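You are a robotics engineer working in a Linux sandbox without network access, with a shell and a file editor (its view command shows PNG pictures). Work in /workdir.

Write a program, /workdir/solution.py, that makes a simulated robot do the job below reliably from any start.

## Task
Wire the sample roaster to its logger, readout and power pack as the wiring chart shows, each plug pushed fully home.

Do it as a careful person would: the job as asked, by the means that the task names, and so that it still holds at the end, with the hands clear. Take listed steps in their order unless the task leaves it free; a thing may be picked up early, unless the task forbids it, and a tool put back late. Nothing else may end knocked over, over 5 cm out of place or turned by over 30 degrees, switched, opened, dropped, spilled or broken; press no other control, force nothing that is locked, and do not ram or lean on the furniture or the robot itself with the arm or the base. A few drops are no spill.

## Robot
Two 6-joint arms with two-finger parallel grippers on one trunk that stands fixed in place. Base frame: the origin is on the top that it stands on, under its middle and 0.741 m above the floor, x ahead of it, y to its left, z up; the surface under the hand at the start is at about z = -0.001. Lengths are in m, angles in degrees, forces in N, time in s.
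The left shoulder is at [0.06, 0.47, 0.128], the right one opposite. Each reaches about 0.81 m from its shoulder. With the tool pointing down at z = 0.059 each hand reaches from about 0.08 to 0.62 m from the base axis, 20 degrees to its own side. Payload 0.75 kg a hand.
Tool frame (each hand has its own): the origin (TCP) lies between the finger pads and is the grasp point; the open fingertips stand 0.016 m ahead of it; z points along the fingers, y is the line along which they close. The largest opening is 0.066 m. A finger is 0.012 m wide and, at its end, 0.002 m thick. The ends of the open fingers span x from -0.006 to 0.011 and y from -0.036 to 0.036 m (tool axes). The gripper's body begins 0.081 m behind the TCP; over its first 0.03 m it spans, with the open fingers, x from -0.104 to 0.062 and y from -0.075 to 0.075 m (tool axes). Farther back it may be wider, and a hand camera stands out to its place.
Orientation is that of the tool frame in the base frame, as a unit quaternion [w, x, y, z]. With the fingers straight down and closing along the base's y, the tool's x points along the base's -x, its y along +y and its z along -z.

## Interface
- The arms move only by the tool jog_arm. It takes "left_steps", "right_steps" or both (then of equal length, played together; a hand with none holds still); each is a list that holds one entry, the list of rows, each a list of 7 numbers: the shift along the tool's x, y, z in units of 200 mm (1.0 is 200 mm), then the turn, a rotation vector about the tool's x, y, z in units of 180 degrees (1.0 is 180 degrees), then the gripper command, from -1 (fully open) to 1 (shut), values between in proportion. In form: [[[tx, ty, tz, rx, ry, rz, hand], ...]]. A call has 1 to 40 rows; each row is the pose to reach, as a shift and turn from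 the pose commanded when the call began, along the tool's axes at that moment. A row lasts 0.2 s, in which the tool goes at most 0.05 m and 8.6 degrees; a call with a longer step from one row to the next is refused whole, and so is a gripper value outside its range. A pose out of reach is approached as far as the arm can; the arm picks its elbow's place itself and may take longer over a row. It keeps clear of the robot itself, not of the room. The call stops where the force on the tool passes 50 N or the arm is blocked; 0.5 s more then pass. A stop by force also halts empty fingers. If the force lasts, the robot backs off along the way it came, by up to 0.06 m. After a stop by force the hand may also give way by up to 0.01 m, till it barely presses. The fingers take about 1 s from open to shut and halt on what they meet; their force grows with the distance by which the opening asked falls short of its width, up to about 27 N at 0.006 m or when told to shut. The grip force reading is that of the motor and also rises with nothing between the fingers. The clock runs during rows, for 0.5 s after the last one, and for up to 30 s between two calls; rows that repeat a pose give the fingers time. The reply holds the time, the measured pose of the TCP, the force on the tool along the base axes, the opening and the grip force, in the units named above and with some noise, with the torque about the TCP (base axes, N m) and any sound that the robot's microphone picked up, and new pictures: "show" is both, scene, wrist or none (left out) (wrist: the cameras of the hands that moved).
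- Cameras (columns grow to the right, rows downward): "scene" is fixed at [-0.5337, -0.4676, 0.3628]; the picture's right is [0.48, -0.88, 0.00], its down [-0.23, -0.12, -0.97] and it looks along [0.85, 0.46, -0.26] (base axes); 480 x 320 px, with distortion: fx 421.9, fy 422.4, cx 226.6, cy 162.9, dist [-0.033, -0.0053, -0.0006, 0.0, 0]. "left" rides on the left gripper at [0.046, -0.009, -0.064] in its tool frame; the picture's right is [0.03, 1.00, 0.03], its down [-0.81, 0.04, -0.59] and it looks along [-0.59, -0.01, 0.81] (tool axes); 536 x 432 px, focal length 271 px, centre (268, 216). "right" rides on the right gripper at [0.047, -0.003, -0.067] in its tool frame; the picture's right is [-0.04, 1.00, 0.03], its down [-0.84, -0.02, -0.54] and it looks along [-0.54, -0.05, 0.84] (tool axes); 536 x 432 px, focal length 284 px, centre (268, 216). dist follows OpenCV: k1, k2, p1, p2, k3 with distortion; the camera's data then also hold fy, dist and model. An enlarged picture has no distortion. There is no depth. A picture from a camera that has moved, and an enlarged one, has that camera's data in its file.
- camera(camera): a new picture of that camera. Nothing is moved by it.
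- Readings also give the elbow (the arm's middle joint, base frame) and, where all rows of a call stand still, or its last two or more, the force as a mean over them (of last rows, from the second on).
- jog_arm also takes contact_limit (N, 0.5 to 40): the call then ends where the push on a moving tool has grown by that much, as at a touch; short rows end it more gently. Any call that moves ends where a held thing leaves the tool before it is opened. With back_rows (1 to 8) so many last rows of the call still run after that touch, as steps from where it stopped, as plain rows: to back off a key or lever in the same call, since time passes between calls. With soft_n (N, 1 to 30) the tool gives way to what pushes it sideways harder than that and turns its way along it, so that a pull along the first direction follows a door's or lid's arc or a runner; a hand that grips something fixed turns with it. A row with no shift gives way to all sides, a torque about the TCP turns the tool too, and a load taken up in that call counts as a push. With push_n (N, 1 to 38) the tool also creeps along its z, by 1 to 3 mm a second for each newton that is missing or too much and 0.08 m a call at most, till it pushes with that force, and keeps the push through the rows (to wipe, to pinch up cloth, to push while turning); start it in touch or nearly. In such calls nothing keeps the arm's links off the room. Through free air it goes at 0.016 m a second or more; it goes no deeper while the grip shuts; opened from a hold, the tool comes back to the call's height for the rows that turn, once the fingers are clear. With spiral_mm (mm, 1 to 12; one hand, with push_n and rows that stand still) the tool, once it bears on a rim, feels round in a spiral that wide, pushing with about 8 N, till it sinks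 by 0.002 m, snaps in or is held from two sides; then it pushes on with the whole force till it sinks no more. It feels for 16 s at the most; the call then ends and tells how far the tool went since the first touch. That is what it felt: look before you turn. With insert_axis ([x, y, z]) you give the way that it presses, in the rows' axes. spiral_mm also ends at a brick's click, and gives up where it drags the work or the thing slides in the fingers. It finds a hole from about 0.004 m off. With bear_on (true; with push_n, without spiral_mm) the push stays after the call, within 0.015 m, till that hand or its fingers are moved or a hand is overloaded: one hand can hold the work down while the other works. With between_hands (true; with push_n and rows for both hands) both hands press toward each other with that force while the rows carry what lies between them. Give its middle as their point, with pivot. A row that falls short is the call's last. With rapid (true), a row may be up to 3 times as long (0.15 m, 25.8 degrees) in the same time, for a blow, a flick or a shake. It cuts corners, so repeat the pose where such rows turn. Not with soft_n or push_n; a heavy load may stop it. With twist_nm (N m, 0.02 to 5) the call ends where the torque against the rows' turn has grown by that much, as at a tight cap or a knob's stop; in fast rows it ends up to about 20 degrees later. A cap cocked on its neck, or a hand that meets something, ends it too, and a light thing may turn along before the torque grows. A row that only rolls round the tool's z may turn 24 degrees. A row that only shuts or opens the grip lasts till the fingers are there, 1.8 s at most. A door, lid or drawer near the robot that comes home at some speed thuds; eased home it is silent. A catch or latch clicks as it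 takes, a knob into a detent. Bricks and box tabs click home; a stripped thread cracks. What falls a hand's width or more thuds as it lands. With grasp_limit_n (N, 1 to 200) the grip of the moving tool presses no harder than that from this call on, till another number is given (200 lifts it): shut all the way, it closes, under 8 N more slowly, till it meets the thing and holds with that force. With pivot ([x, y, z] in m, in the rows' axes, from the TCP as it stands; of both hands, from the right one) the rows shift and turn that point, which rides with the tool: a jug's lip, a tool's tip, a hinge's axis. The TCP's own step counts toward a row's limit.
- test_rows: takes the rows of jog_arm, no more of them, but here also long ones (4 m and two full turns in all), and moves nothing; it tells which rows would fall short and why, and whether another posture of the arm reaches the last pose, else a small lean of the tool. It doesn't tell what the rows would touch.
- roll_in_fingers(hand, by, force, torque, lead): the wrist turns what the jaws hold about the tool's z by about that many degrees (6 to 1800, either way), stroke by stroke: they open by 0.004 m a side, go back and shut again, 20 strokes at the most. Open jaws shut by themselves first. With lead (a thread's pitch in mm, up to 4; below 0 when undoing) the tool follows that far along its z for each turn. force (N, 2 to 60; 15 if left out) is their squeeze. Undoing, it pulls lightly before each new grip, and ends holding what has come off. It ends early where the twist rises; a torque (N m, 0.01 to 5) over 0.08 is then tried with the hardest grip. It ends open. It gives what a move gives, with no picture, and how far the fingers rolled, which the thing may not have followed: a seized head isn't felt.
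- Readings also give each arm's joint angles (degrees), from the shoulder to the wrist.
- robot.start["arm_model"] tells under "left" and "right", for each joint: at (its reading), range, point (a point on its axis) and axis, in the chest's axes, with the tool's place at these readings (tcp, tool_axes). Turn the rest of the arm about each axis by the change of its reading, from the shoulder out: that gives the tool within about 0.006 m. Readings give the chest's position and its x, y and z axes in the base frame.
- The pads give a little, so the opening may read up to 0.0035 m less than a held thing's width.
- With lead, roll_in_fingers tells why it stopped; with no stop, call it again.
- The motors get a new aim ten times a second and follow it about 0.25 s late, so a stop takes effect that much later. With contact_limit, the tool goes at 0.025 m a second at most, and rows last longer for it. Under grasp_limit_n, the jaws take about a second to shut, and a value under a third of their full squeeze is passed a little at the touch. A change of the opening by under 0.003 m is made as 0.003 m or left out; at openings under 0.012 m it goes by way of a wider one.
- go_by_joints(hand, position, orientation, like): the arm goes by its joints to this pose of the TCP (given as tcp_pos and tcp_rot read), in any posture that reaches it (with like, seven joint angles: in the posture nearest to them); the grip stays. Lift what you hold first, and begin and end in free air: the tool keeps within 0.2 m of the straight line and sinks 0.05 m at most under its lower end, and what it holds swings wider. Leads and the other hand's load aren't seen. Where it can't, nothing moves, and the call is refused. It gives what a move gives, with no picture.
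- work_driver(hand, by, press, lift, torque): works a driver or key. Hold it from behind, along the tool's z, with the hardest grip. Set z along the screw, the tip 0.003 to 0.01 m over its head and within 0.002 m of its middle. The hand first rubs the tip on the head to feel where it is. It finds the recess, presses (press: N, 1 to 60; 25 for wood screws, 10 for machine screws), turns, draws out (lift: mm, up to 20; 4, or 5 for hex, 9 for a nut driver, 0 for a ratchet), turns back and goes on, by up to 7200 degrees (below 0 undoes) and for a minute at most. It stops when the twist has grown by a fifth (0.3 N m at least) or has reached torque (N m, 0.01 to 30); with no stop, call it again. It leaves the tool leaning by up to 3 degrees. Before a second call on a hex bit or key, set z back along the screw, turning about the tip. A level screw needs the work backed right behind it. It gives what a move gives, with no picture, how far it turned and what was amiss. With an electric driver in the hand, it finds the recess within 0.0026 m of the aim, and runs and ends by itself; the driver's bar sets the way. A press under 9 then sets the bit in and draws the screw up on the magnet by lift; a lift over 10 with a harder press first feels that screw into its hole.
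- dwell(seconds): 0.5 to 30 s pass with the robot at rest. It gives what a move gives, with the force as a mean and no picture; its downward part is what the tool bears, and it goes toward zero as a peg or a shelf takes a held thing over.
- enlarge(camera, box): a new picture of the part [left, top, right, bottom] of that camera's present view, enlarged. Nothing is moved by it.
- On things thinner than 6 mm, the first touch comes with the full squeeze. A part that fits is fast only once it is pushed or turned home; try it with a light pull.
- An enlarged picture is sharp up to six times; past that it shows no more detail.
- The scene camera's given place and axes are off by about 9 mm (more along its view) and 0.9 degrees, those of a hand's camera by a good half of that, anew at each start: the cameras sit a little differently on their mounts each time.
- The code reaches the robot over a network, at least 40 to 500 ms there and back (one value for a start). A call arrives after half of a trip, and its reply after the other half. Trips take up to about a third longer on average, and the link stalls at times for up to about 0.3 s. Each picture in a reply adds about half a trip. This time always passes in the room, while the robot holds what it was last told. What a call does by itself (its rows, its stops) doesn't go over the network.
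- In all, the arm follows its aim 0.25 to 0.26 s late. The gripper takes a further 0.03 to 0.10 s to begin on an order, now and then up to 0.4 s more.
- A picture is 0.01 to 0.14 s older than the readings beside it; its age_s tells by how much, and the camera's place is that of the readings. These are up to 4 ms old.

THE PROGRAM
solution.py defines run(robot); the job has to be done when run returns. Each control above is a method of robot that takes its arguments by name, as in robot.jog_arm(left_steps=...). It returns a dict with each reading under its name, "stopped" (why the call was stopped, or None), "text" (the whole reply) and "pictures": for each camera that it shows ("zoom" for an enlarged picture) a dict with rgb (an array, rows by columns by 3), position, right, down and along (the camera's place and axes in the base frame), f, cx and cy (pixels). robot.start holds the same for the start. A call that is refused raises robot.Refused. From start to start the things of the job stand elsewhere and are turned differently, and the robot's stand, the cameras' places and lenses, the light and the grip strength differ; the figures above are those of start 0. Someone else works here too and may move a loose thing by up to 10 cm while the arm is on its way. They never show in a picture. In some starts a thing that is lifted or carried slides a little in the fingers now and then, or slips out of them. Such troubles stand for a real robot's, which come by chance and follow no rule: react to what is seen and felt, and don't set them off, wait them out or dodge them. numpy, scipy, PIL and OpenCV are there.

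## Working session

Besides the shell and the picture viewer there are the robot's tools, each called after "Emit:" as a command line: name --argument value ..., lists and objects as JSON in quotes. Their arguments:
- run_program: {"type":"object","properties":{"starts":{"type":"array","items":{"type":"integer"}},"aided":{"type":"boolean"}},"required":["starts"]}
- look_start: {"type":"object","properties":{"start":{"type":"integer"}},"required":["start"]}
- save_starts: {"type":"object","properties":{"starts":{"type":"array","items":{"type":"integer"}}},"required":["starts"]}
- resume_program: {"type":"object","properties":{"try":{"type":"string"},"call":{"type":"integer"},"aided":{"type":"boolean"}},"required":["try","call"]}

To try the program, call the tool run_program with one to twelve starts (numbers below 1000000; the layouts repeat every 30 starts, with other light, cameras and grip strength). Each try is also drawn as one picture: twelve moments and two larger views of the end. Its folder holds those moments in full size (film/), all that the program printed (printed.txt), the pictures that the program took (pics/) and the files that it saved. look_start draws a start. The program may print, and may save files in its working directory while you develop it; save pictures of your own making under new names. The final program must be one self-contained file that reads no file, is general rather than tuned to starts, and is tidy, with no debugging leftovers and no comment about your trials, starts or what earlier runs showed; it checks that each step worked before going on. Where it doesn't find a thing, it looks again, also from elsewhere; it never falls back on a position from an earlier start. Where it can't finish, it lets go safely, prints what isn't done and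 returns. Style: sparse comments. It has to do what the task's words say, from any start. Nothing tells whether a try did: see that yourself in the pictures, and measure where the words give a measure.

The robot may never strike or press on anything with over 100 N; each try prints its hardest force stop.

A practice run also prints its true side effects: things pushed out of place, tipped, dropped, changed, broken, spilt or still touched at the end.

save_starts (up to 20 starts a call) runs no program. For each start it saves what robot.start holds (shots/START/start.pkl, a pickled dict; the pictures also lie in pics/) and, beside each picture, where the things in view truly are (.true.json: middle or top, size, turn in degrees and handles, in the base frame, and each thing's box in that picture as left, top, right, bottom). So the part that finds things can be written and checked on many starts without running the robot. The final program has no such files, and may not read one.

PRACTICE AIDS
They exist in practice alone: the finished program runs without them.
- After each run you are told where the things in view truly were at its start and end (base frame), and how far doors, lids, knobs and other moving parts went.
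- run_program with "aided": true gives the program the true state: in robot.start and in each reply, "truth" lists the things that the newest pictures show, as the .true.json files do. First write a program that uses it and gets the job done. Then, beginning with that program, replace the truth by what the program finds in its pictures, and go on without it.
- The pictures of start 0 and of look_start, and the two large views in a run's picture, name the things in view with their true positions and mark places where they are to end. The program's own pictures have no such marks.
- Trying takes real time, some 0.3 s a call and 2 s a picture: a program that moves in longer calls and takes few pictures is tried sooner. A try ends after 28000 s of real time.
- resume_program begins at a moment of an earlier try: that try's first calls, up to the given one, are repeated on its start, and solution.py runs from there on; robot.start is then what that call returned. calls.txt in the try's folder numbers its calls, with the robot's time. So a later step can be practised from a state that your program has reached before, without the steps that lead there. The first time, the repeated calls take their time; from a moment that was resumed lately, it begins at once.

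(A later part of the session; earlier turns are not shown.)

```bash
cd /workdir; ls runs/026_start188 runs/026_start188/film; ls runs/026_start188/pics | tail -30; for d in runs/026_*; do echo $d $(ls $d/pics/*.png | wc -l) $(wc -l < $d/calls.txt) $(tail -1 $d/calls.txt | cut -c1-80); done
```

```text
runs/026_start188:
calls.txt
film
film.png
pics
printed.txt
solution.py

runs/026_start188/film:
00_0s.png
01_24s.png
02_64s.png
03_93s.png
04_151s.png
05_195s.png
06_273s.png
07_338s.png
08_468s.png
09_589s.png
10_774s.png
11_837s.png
470_zoom.json
470_zoom.png
472_zoom.json
472_zoom.png
474_zoom.json
474_zoom.png
479_zoom.json
479_zoom.png
480_zoom.json
480_zoom.png
493_zoom.json
493_zoom.png
496_zoom.json
496_zoom.png
498_zoom.json
498_zoom.png
500_zoom.json
500_zoom.png
502_zoom.json
502_zoom.png
506_zoom.json
506_zoom.png
508_zoom.json
508_zoom.png
510_zoom.json
510_zoom.png
512_zoom.json
512_zoom.png
514_zoom.json
514_zoom.png
runs/026_start185 179 560 560 1107.0 s jog_arm
runs/026_start186 141 487 487 875.8 s jog_arm
runs/026_start187 135 425 425 808.2 s jog_arm
runs/026_start188 147 465 465 836.8 s jog_arm
runs/026_start189 153 489 489 869.7 s jog_arm
runs/026_start190 226 640 640 1225.4 s jog_arm
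runs/026_start191 190 591 591 1040.4 s jog_arm
runs/026_start192 172 514 514 917.2 s jog_arm
runs/026_start193 145 500 500 977.2 s jog_arm
runs/026_start194 134 464 464 816.9 s jog_arm
runs/026_start195 135 437 437 747.4 s jog_arm
runs/026_start196 140 450 450 764.0 s jog_arm
```

```bash
cd /workdir; sed -n 1,520p solution.py
```

```text
"""Wires the sample roaster to its logger, readout and power pack as the wiring chart shows."""
import contextlib
import itertools

import cv2
import numpy as np
from scipy import ndimage
from scipy.optimize import linear_sum_assignment
from scipy.spatial.transform import Rotation

UP = np.array([0.0, 0.0, 1.0])
WIDE = 0.066
JOINTS = [0, 1, 3, 4, 5, 6]
# How far each joint trails its command because of friction.
DEAD_BAND = np.radians([0.23, 0.66, 0.3, 0.1, 0.1, 0.12])
# Each joint's stiffness in N m a radian.
STIFFNESS = np.array([66.0, 265.0, 227.0, 70.0, 45.0, 12.0])
# Two convex pieces of a shut finger, in the tool's frame.
FINGER = [np.array([[-2, 0, 16.5], [8, 0, 16.5], [8, 1.5, 16.5], [-29, 4.5, -43], [-28, 6, -55], [23, 4.5, -43],
                    [20, 23, -28], [20, 27, -43], [-28, 27, -55]]) / 1000,
          np.array([[20, 4, -30], [28, 4.5, -40], [28, 5, -48], [20, 23, -30], [28, 26, -40], [28, 27, -48],
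                    [0, 5, -55], [0, 27, -55]]) / 1000]
FINGERTIP = np.array([0.003, 0.0, 0.0165])
MAST_FOOT = 0.06


class Trouble(Exception):
    """A step did not work out."""


# A picture that shows too little to compute with fails a step as well.
FAILURES = (Trouble, ValueError, IndexError, cv2.error)


# ---------------------------------------------------------------- geometry

def unit(v):
    v = np.asarray(v, float)
    return v / np.maximum(np.linalg.norm(v, axis=-1, keepdims=True), 1e-12)


def norm(v):
    return np.linalg.norm(v, axis=-1)


def turn(vector):
    return cv2.Rodrigues(np.array(vector, float))[0]


def turn_vector(matrix):
    return Rotation.from_matrix(matrix).as_rotvec()


def pose(axes=np.eye(3), place=(0, 0, 0)):
    result = np.eye(4)
    result[:3, :3], result[:3, 3] = axes, place
    return result


def inverse(frame):
    return pose(frame[:3, :3].T, -frame[:3, :3].T @ frame[:3, 3])


def apply(frame, points):
    return np.asarray(points, float) @ frame[:3, :3].T + frame[:3, 3]


def shifted(frame, by):
    return pose(frame[:3, :3], frame[:3, 3] + by)


def heading(direction):
    return np.degrees(np.arctan2(direction[1], direction[0]))


def level_pose(place, yaw):
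    return pose(turn(UP * np.radians(yaw)), place)


def tool_pose(place, yaw, lean, spin=0.0):
    """The camera faces along yaw; the fingers lean that way from straight down."""
    axes = turn(UP * np.radians(yaw)) @ turn([0, np.radians(180 - lean), 0])
    return pose(axes @ turn(UP * np.radians(spin)), place)


def meet(origins, rays):
    """The point nearest to all the rays."""
    across = np.eye(3) - rays[:, :, None] * rays[:, None, :]
    return np.linalg.solve(across.sum(0) + 1e-9 * np.eye(3), np.einsum('nij,nj->i', across, origins))


def sample(image, pixels):
    """Bilinear values at an array (rows, columns, 2) of pixel places."""
    grid = np.clip(pixels - 0.5, -1e4, 1e4).astype(np.float32)
    return cv2.remap(image, grid, None, cv2.INTER_LINEAR, borderMode=cv2.BORDER_CONSTANT)


def disc(radius):
    size = 2 * int(round(radius)) + 1
    return cv2.getStructuringElement(cv2.MORPH_ELLIPSE, (size, size))


# ---------------------------------------------------------------- arms and cameras

def camera_pose(picture):
    axes = np.array([picture['right'], picture['down'], picture['along']]).T
    return pose(Rotation.from_matrix(axes).as_matrix(), picture['position'])


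class Arm:
    """One arm. Joint values are as the motors read them; poses are the true ones."""

    def __init__(self, robot, name):
        self.robot, self.name = robot, name
        self.side = 1 if name == 'left' else -1
        start = robot.start
        model = start['arm_model'][name]
        chest = np.array(start['chest position'])
        self.axes = unit(np.array(model['axis'])[JOINTS])
        self.points = np.array(model['point'])[JOINTS] + chest
        self.limits = np.radians(model['range'])[JOINTS]
        tool_axes = Rotation.from_matrix(np.array(model['tool_axes']).T).as_matrix()
        self.rest = pose(tool_axes, model['tcp'] + chest)
        self.q = np.radians(model['at'])[JOINTS]
        self.given_mount = inverse(self.rest) @ camera_pose(start['pictures'][name])
        self.rest, self.axes, self.points = self.chain(-self.q)
        self.offset = np.zeros(6)
        self.mount = self.given_mount.copy()
        self.lead = np.zeros(6)
        self.opening = self.width = WIDE
        self.size = start['pictures'][name]['rgb'].shape[1::-1]
        self.focal = start['pictures'][name]['f']

    def chain(self, q):
        """The tool's pose, and each joint's axis and a point on it."""
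        axes, points, rotation, shift = [], [], np.eye(3), np.zeros(3)
        for axis, point, angle in zip(self.axes, self.points, q):
            axes.append(rotation @ axis)
            points.append(rotation @ point + shift)
            rotation = rotation @ turn(axis * angle)
            shift = points[-1] - rotation @ point
        return pose(rotation, shift) @ self.rest, np.array(axes), np.array(points)

    def tool(self, q=None):
        return self.chain((self.q if q is None else q) + self.offset)[0]

    def jacobian(self, q, place=None):
        tool, axes, points = self.chain(q)
        return np.c_[np.cross(axes, (tool[:3, 3] if place is None else place) - points), axes].T

    def polish(self, q, target):
        for _ in range(2):
            tool = self.chain(q)[0]
            error = np.r_[target[:3, 3] - tool[:3, 3], turn_vector(target[:3, :3] @ tool[:3, :3].T)]
            jacobian = self.jacobian(q)
            q = q + np.linalg.solve(jacobian.T @ jacobian + 1e-6 * np.eye(6), jacobian.T @ error)
        return q

    def solve(self, target, reserve=0):
        """Joint values for a tool pose, elbow up and so many degrees short of awkward postures, or None."""
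        def angle(a, b, axis):
            return np.arctan2(np.cross(a, b) @ axis, a @ b - (a @ axis) * (b @ axis))

        shoulder, elbow, wrist = self.points[[1, 2, 4]]
        reach = apply(target @ inverse(self.rest), wrist) - shoulder
        upper, lower = elbow - shoulder, wrist - elbow
        bend = (reach @ reach - upper @ upper - lower @ lower) / (2 * norm(upper) * norm(lower))
        if not 7 + 2 * reserve < np.degrees(np.arccos(np.clip(bend, -1, 1))) < 152 - reserve:
            return None
        q = np.zeros(6)
        q[0] = angle(np.cross(self.axes[1], UP), reach, self.axes[0])
        q[2] = np.arccos(bend) - angle(upper, lower, self.axes[2])
        q[1] = angle(upper + turn(self.axes[2] * q[2]) @ lower, turn(-self.axes[0] * q[0]) @ reach, self.axes[1])
        rest = self.rest[:3, :3]
        twist = rest @ self.chain(q)[0][:3, :3].T @ target[:3, :3] @ rest.T
        roll, pitch, spin = self.axes[3:]
        q[4] = np.arccos(np.clip(spin @ twist @ spin, -1, 1))
        if q[4] < np.radians(9 + reserve):
            return None
        q[3] = angle(turn(pitch * q[4]) @ spin, twist @ spin, roll)
        q[5] = angle(pitch, turn(-pitch * q[4]) @ turn(-roll * q[3]) @ twist @ pitch, spin)
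        q = self.polish(q, target) - self.offset
        margin = np.radians(1 + reserve) + np.abs(self.offset)
        return q if np.all((q > self.limits[:, 0] + margin) & (q < self.limits[:, 1] - margin)) else None

    def posture(self, target):
        q = self.solve(target)
        if q is None:
            raise Trouble(f'the {self.name} arm cannot reach a pose')
        return q

    def route(self, start, goal, count):
        """Joint values that take the TCP along a line that bows round the arm's base; the wrist turns evenly."""
        first, last = (self.tool(q)[:3, 3] - self.points[0] for q in (start, goal))
        result = []
        for part in np.arange(1, count + 1) / count:
            q, place = start + part * (goal - start), first + part * (last - first)
            radius = min(np.interp(part, [0, 1], [norm(first[:2]), norm(last[:2])]), 0.3)
            place[:2] *= max(radius / norm(place[:2]), 1)
            for _ in range(4):
                jacobian = self.jacobian(q + self.offset)[:3, :3]
                error = self.points[0] + place - self.tool(q)[:3, 3]
                q[:3] += np.linalg.solve(jacobian.T @ jacobian + 0.004 * np.eye(3), jacobian.T @ error)
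                q[2] = max(q[2], min(start[2], goal[2]) - 0.05)
            result.append(q)
        return result

    def plan(self, targets, step):
        path = [self.q]
        for target in targets:
            goal = self.posture(target)
            way = norm(target[:3, 3] - self.tool(path[-1])[:3, 3])
            count = int(np.ceil(max(way / step, np.abs(goal - path[-1]).max() / np.radians(9), 1)))
            while True:
                leg = self.route(path[-1], goal, count)
                tools = [self.tool(q) for q in [path[-1]] + leg]
                swing = max(norm(turn_vector(a[:3, :3].T @ b[:3, :3])) for a, b in zip(tools, tools[1:]))
                if swing < np.radians(6.5):
                    break
                count = int(count * swing / np.radians(6.3)) + 1
            path += leg
        return path[1:]

    def commands(self, path):
        """The path with each joint led by its dead band in the way that it goes."""
        lead, mark, result = self.lead.copy(), self.q.copy(), []
        for q in path:
            going = np.abs(q - mark) > np.radians(0.04)
            way = np.sign(q - mark)
            lead = np.where(going, way * np.maximum(DEAD_BAND, lead * way), lead)
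            mark = np.where(going, q, mark)
            result.append(q + lead)
        return result

    def note(self, reply):
        w, x, y, z = reply[self.name + '_tcp_rot']
        read = pose(Rotation.from_quat([x, y, z, w]).as_matrix(), reply[self.name + '_tcp_pos'])
        self.q = self.polish(np.radians(reply[self.name + '_joint angles'])[JOINTS], read)
        self.width = reply[self.name + '_grip_width']

    def send(self, commands, **options):
        """Plays joint commands as rows; self.lead keeps what the last one is ahead of the arm."""
        aim, grip, aims = self.q + self.lead, float(np.clip(1 - 2 * self.opening / WIDE, -1, 1)), []
        for before, after in zip([aim] + commands, commands):
            step = inverse(self.chain(before)[0]) @ self.chain(after)[0]
            parts = 1 + int(max(norm(step[:3, 3]) / 0.046, norm(turn_vector(step[:3, :3])) / np.radians(7)))
            aims += list(np.linspace(before, after, parts + 1)[1:])
        for first in range(0, len(aims), 25):
            base, rows = inverse(self.chain(aim)[0]), []
            for aim in aims[first:first + 25]:
                step = base @ self.chain(aim)[0]
                rows.append(np.r_[step[:3, 3] / 0.2, turn_vector(step[:3, :3]) / np.pi, grip].tolist())
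            try:
                reply = self.robot.jog_arm(**{self.name + '_steps': [rows]}, **options)
            except self.robot.Refused as refusal:
                raise Trouble(f'a move of the {self.name} arm was refused') from refusal
            self.note(reply)
            if reply['stopped'] or 'out of reach' in reply['text']:
                self.lead = np.zeros(6)
                return reply
        self.lead = aim - self.q
        return reply

    def go(self, *targets, step=0.035, **options):
        before, path = self.q, self.plan(targets, step)
        commands = self.commands(path)
        stopped = self.send(commands + commands[-1:], **options)['stopped']
        if stopped or norm(self.tool()[:3, 3] - targets[-1][:3, 3]) > 0.025:
            raise Trouble(f'the {self.name} arm did not get where it was sent')
        # A joint that has moved trails by its dead band; the rest of the lead is sag.
        trust = 0.7 * np.clip(np.abs(self.q - before) / np.radians(2), 0, 1)
        self.lead += trust * (np.sign(commands[-1] - path[-1]) * DEAD_BAND - self.lead)
        self.lead = np.clip(self.lead, -DEAD_BAND - 0.008, DEAD_BAND + 0.008)

    def run_up(self, target, way, trust=0.0):
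        """Comes to target along way, each joint from one side, so that the joints trail alike every time.

        trust: the part of the miss that the next run makes up for.
        """
        goal = self.posture(target)
        back = self.posture(shifted(target, -way)) - goal
        lead = -np.sign(back) * DEAD_BAND
        extra = np.sign(back) * np.maximum(3.5 * DEAD_BAND - np.abs(back), 0)
        shares = ((1, 1), (1, 1), (0.75, 0.4), (0.5, 0), (0.25, 0), (0, 0), (0, 0))
        commands = [goal + lead + a * back + b * extra for a, b in shares]
        if self.send([(self.q + self.lead + commands[0]) / 2] + commands)['stopped']:
            raise Trouble(f'the {self.name} hand has met something')
        self.lead += trust * (lead - self.lead)

    def press(self, way, force, point, by):
        """Leans on the soft joints so that a point of the tool pushes level with this force, then eases off.

        A hard push also rocks from side to side, which frees a plug that binds. Returns what the robot reports.
        """
        jacobian = self.jacobian(self.q + self.offset, apply(self.tool(), point))
        advance = np.linalg.solve(jacobian, np.r_[way, 0, 0, 0])
        give = jacobian[:3] / STIFFNESS
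        strain = force * way @ give + by * advance + DEAD_BAND * np.clip(advance / 0.5, -1, 1)
        commands = [self.q + part * strain for part in np.linspace(0, 1, 3 + int(force / 12))[1:]]
        if force > 22:
            commands += [self.q + strain + 4 * (turn(way * angle) @ UP) @ give for angle in np.arange(9) * np.pi / 4]
        eased = strain * min(0.03 / norm(jacobian[:3] @ strain), 1)
        reply = self.send(commands + [self.q + strain] * 2 + [self.q + eased])
        return reply['text'] + self.send([self.q + self.lead / 2, self.q])['text']

    def set_fingers(self, opening, rows=3):
        self.opening = opening
        self.send([self.q + self.lead] * rows)

    def look(self, around=None, span=0.0):
        """A picture from this hand; enlarged to so many metres round a place if that is given."""
        if around is not None:
            seen = apply(inverse(self.tool() @ self.mount), around)
            size = np.array(self.size, float)
            part = max(span * self.focal / max(seen[2], 0.01) / size[1], 1 / 6)
            if part < 0.9:
                half = size * part / 2
                middle = np.clip(size / 2 + self.focal * seen[:2] / seen[2], half, size - half)
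                box = [int(round(v)) for v in (*(middle - half), *(middle + half))]
                return View(self, self.robot.enlarge(camera=self.name, box=box)['pictures']['zoom'])
        return View(self, self.robot.camera(camera=self.name)['pictures'][self.name])


class View:
    """A picture from a hand's camera, with the arm's posture at the time."""

    def __init__(self, arm, picture):
        self.arm, self.width = arm, arm.width
        self.rgb = np.ascontiguousarray(picture['rgb'], dtype=np.uint8)
        self.f, self.centre = picture['f'], np.array([picture['cx'], picture['cy']], float)
        if np.any(picture.get('dist', 0)):
            lens = np.array([[self.f, 0, picture['cx']], [0, picture.get('fy', self.f), picture['cy']], [0, 0, 1]])
            plain = lens.copy()
            plain[1, 1] = self.f
            self.rgb = cv2.undistort(self.rgb, lens, np.array(picture['dist'], float), None, plain)
        self.q = arm.polish(arm.q, camera_pose(picture) @ inverse(arm.given_mount))
        self.update()

    def update(self):
        self.tool = self.arm.tool(self.q)
        self.pose = self.tool @ self.arm.mount
        self.place = self.pose[:3, 3]

    def project(self, points):
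        seen = (np.asarray(points) - self.place) @ self.pose[:3, :3]
        return self.centre + self.f * seen[..., :2] / np.maximum(seen[..., 2:], 1e-4)

    def rays(self, pixels):
        flat = (np.asarray(pixels, float) - self.centre) / self.f
        return unit(np.concatenate([flat, np.ones_like(flat[..., :1])], -1)) @ self.pose[:3, :3].T

    def onto(self, pixels, point, normal):
        rays = self.rays(pixels)
        return self.place + rays * ((point - self.place) @ normal / (rays @ normal))[..., None]

    def clear(self, margin=0.002):
        """Mask of the pixels that the hand's own fingers leave free."""
        mask = np.ones(self.rgb.shape[:2], np.uint8)
        for side, part in itertools.product((1, -1), FINGER):
            corners = (part + [0, self.width / 2, 0]) * [1, side, 1]
            pixels = np.clip(self.project(apply(self.tool, corners)), -2e4, 2e4)
            cv2.fillConvexPoly(mask, cv2.convexHull(pixels.astype(np.int32)), 0)
        return (cv2.distanceTransform(mask, cv2.DIST_L2, 3) > margin * self.f / 0.09).astype(np.uint8)


# ---------------------------------------------------------------- self-calibration

def features(view):
    sift = cv2.SIFT_create(1200, contrastThreshold=0.025, enable_precise_upscale=True)
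    keys, codes = sift.detectAndCompute(cv2.cvtColor(view.rgb, cv2.COLOR_RGB2GRAY), view.clear(0.004))
    if codes is None:
        return np.zeros((0, 2)), np.zeros((0, 128), np.float32)
    flat = (np.array([key.pt for key in keys]) + 0.5 - view.centre) / view.f
    return flat, np.sqrt(codes / np.maximum(codes.sum(1, keepdims=True), 1))


def feature_tracks(views):
    """Lists of (view number, place in its picture), one for each point seen three times or more."""
    found, links = [features(view) for view in views], []
    for i, j in itertools.combinations(range(len(views)), 2):
        if min(len(found[i][0]), len(found[j][0])) < 15:
            continue
        apart = np.sqrt(np.maximum(2 - 2 * found[i][1] @ found[j][1].T, 0))
        best, two = apart.argmin(1), np.partition(apart, 1, axis=1)
        a = np.flatnonzero((two[:, 0] < 0.72 * two[:, 1]) & (apart.argmin(0)[best] == np.arange(len(best))))
        b = best[a]
        ray_a, ray_b = (views[k].rays(views[k].centre + views[k].f * found[k][0][n]) for k, n in ((i, a), (j, b)))
        base = views[j].place - views[i].place
        plausible = np.abs(np.cross(ray_a, ray_b) @ base) < 0.15 * norm(base) + 0.01
        a, b = a[plausible], b[plausible]
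        if len(a) < 12:
            continue
        agree = cv2.findEssentialMat(found[i][0][a], found[j][0][b], np.eye(3), cv2.RANSAC, 0.999, 0.0025)[1]
        if agree is not None and agree.sum() >= 12:
            links += [(apart[m, n], (i, m), (j, n)) for m, n, good in zip(a, b, agree.ravel()) if good]
    groups = {}
    for _, a, b in sorted(links):
        first, second = groups.setdefault(a, dict([a])), groups.setdefault(b, dict([b]))
        if not first.keys() & second.keys():
            first.update(second)
            groups.update((member, first) for member in second.items())
    tracks = {id(group): group for group in groups.values() if len(group) >= 3}
    return [[(i, found[i][0][n]) for i, n in group.items()] for group in tracks.values()]


def calibrate(arms, views):
    """Bundle adjustment of the joints' offsets and the cameras' mounts. Returns the points that fit well."""
    tracks = feature_tracks(views)
    if len(tracks) < 40:
        raise Trouble('too little is in view to calibrate the hands')
    of_view = np.array([i for track in tracks for i, _ in track])
    of_point = np.array([k for k, track in enumerate(tracks) for _ in track])
    flat = np.array([place for track in tracks for _, place in track])
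    count, size = len(tracks), 24 + 6 * len(views)

    def per_point(values):
        total = np.zeros((count,) + values.shape[1:])
        np.add.at(total, of_point, values)
        return total

    poses = np.array([view.pose for view in views])[of_view]
    rays = unit(np.einsum('nij,nj->ni', poses[:, :3, :3], np.c_[flat, np.ones(len(flat))]))
    across = np.eye(3) - 0.995 * rays[:, :, None] * rays[:, None, :]
    pulls = across @ (poses[:, :3, 3] + 0.35 * rays)[:, :, None]
    points = np.linalg.solve(per_point(across), per_point(pulls))[:, :, 0]
    spread = np.r_[np.tile([0.02] * 3 + [0.05] * 3 + [0.005] * 3 + [0.007] * 3, 2),
                   np.tile([0.00012] * 3 + [0.0003] * 3, len(views))]
    values = np.zeros(size)
    for k, arm in enumerate(arms):
        values[12 * k:12 * k + 12] = np.r_[arm.offset, (arm.mount - arm.given_mount)[:3, 3],
                                           turn_vector(arm.mount[:3, :3] @ arm.given_mount[:3, :3].T)]
    for step in range(26):
        motion, poses = np.zeros((len(views), 6, size)), []
        for i, view in enumerate(views):
            first, own = 12 * arms.index(view.arm), slice(24 + 6 * i, 30 + 6 * i)
            motion[i, :, first:first + 6] = view.arm.jacobian(view.q + view.arm.offset, view.place)
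            motion[i, :, first + 6:first + 12] = np.kron(np.eye(2), view.tool[:3, :3])
            motion[i, :, own] = np.eye(6)
            poses.append(pose(turn(values[own][3:]) @ view.pose[:3, :3], view.place + values[own][:3]))
        poses, motion = np.array(poses)[of_view], motion.reshape(-1, size)
        arrow = points[of_point] - poses[:, :3, 3]
        seen = np.einsum('nji,nj->ni', poses[:, :3, :3], arrow)
        depth = np.maximum(seen[:, 2:], 0.03)
        miss = (seen[:, :2] / depth - flat) * 300
        weight = 1 / (0.4 * np.sqrt(1 + (norm(miss) / max(0.5, 25 * 0.72 ** step)) ** 2))
        lens = np.concatenate([np.tile(np.eye(2), (len(flat), 1, 1)), -(seen[:, :2] / depth)[:, :, None]], 2)
        by_point = lens @ poses[:, :3, :3].transpose(0, 2, 1) * (300 * weight / depth[:, 0])[:, None, None]
        by_view = np.concatenate([-by_point, np.cross(by_point, arrow[:, None])], 2)
        pull = (miss * weight[:, None])[:, :, None]
        view_normal, view_pull = np.zeros((len(views), 6, len(views), 6)), np.zeros((len(views), 6))
        for i in range(len(views)):
            rows = by_view[of_view == i].reshape(-1, 6)
            view_normal[i, :, i], view_pull[i] = rows.T @ rows, rows.T @ pull[of_view == i].ravel()
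        coupling = np.zeros((count, len(views), 6, 3))
        coupling[of_point, of_view] = by_view.transpose(0, 2, 1) @ by_point
        coupling = coupling.reshape(count, -1, 3)
        looseness = np.linalg.inv(per_point(by_point.transpose(0, 2, 1) @ by_point) + np.eye(3) * 1e4 * 0.7 ** step)
        point_pull = per_point(by_point.transpose(0, 2, 1) @ pull)
        carried = coupling @ looseness
        normal = view_normal.reshape(len(motion), -1) - np.tensordot(carried, coupling, ((0, 2), (0, 2)))
        # A view that was taken off its read pose lets go of it.
        stray = np.r_[np.zeros(24), np.repeat(((values / spread)[24:].reshape(-1, 6) ** 2).sum(1), 6)]
        prior = 1 / spread ** 2 / (1 + stray / 20 * (step > 15))
        change = -np.linalg.solve(motion.T @ normal @ motion + np.diag(prior),
                                  motion.T @ (view_pull.ravel() - (carried @ point_pull).sum(0)[:, 0]) + prior * values)
        values += change
        points -= (looseness @ (point_pull + ((motion @ change) @ coupling)[:, :, None]))[:, :, 0]
        for arm, own in zip(arms, values[:24].reshape(2, 12)):
            arm.offset = own[:6].copy()
            arm.mount = pose(turn(own[9:]) @ arm.given_mount[:3, :3], arm.given_mount[:3, 3] + own[6:9])
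        for view in views:
            view.update()
    if np.median(norm(miss)) > 0.8:
        raise Trouble('the pictures do not agree with each other')
    sure = (per_point((norm(miss) < 0.8) * 1.0) >= 3) & (np.trace(looseness, axis1=1, axis2=2) < 0.004 ** 2)
    return points[sure]


def best_plane(points, tolerance, upright=False):
    """A frame in the plane that holds most points (x away from the robot, y to the left), and those points."""
    if len(points) < 15:
        raise Trouble('the chart or the instruments are not in view')
    free = [1, 1, 0] if upright else [1, 1, 1]
    a, b, c = points[np.random.default_rng(0).integers(len(points), size=(3, 400))]
    normals = unit(np.cross(b - a, UP if upright else c - a))
    near = (np.abs(normals @ points.T - (normals * a).sum(1)[:, None]) < tolerance) & (np.abs(normals[:, :1]) > 0.5)
    inside = near[near.sum(1).argmax()]
    if inside.sum() < 12:
        raise Trouble('the chart or the instruments are not in view')
    for _ in range(3):
        middle = points[inside].mean(0)
        offsets = (points[inside] - middle) * free
        normal = np.linalg.eigh(offsets.T @ offsets + np.diag(1e3 * (1 - np.array(free))))[1][:, 0]
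        inside = np.abs((points - middle) @ normal) < tolerance
    normal = normal * np.sign(normal[0])
    left = unit(np.cross(UP, normal))
    return pose(np.c_[normal, left, np.cross(normal, left)], middle * free), points[inside]


def chart_and_fronts(points):
    chart = best_plane(points[points[:, 2] > 0.09], 0.003)
    ahead = apply(inverse(chart[0]), points)[:, 0] < -0.03
    return chart, best_plane(points[ahead & (points[:, 2] < 0.06)], 0.0025, upright=True)


def watch_pose(arm, target, yaw, dip, distance, drop=0.0):
    """A tool pose whose camera sees target from that way, drop degrees below the picture's middle."""
    along = arm.mount[:3, 2]
    tool = tool_pose((0, 0, 0), yaw, 90 - dip + drop - np.degrees(np.arctan2(-along[0], along[2])))
    ray = turn(UP * np.radians(yaw)) @ [np.cos(np.radians(dip)), 0, -np.sin(np.radians(dip))]
    return shifted(tool, target - distance * ray - apply(tool, arm.mount[:3, 3]))


# ---------------------------------------------------------------- sockets and chart

COLOURS = ('red', 'yellow', 'green', 'blue', 'white')
# Width and height of the dark mouth of each kind of socket.
MOUTHS = {'jack': (0.0048, 0.0048), 'barrel': (0.0068, 0.0068), 'usb': (0.0135, 0.006)}
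```

```bash
cd /workdir; cat > tmp/fin.py <<'E'
import sys,glob,cv2,numpy as np
run=sys.argv[1]; n=int(sys.argv[2]); ims=[]
for s in sys.argv[3:]:
    F=sorted(glob.glob(f'runs/{run}_start{s}/pics/*_zoom.png'),key=lambda f:int(f.split('/')[-1].split('_')[0]))[-n:]
    for f in F:
        im=np.ascontiguousarray(cv2.imread(f)[::-1,::-1]); im=cv2.resize(im,(320,258),interpolation=cv2.INTER_AREA)
        cv2.putText(im,s+':'+f.split('/')[-1][:3],(4,18),0,0.55,(255,255,0),2); ims.append(im)
cols=5; h,w=ims[0].shape[:2]
W=np.zeros((h*((len(ims)+cols-1)//cols),w*cols,3),np.uint8)
for k,i in enumerate(ims): W[k//cols*h:k//cols*h+h,k%cols*w:k%cols*w+w]=i
cv2.imwrite('tmp/m.png',W)
E
python3 tmp/fin.py 026 10 188 189
```

```text
(no output)
```

View /workdir/tmp/m.png

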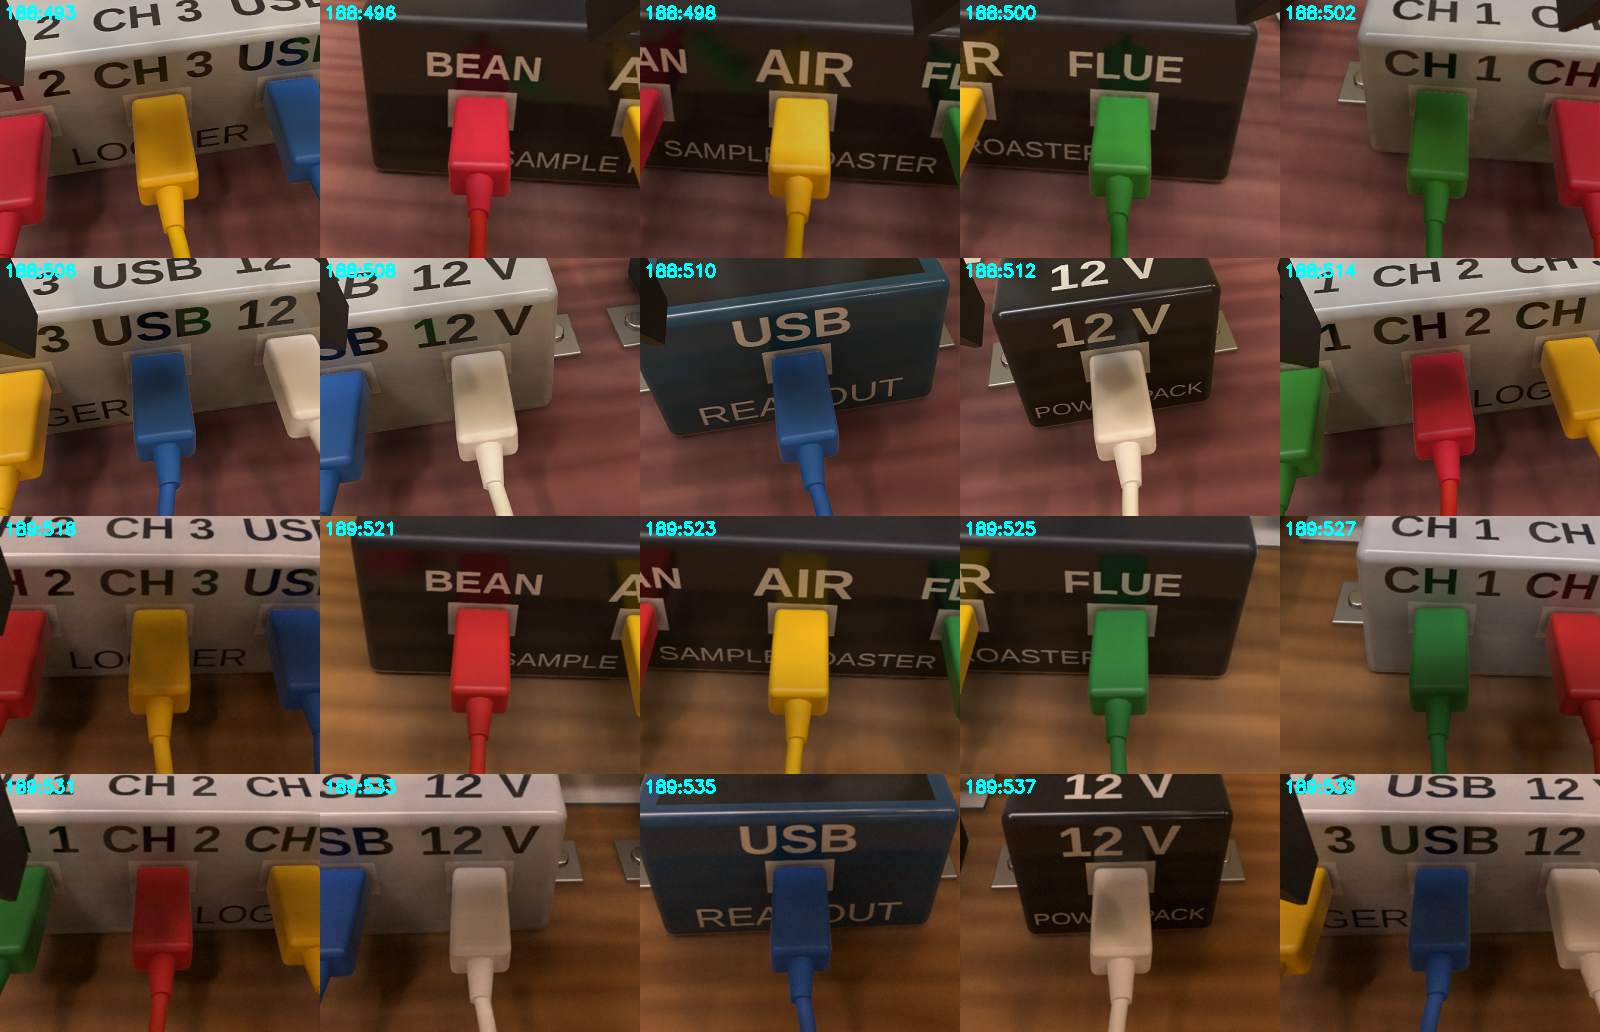

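```bash
cd /workdir; python3 tmp/fin.py 026 10 191 196 187; cp tmp/m.png tmp/m1.png; python3 tmp/fin.py 026 10 185 186 194; cp tmp/m.png tmp/m2.png; python3 tmp/fin.py 026 10 190 192; cp tmp/m.png tmp/m3.png;  python3 tmp/fin.py 026 10 193 195; cp tmp/m.png tmp/m4.png
```

```text
(no output)
```

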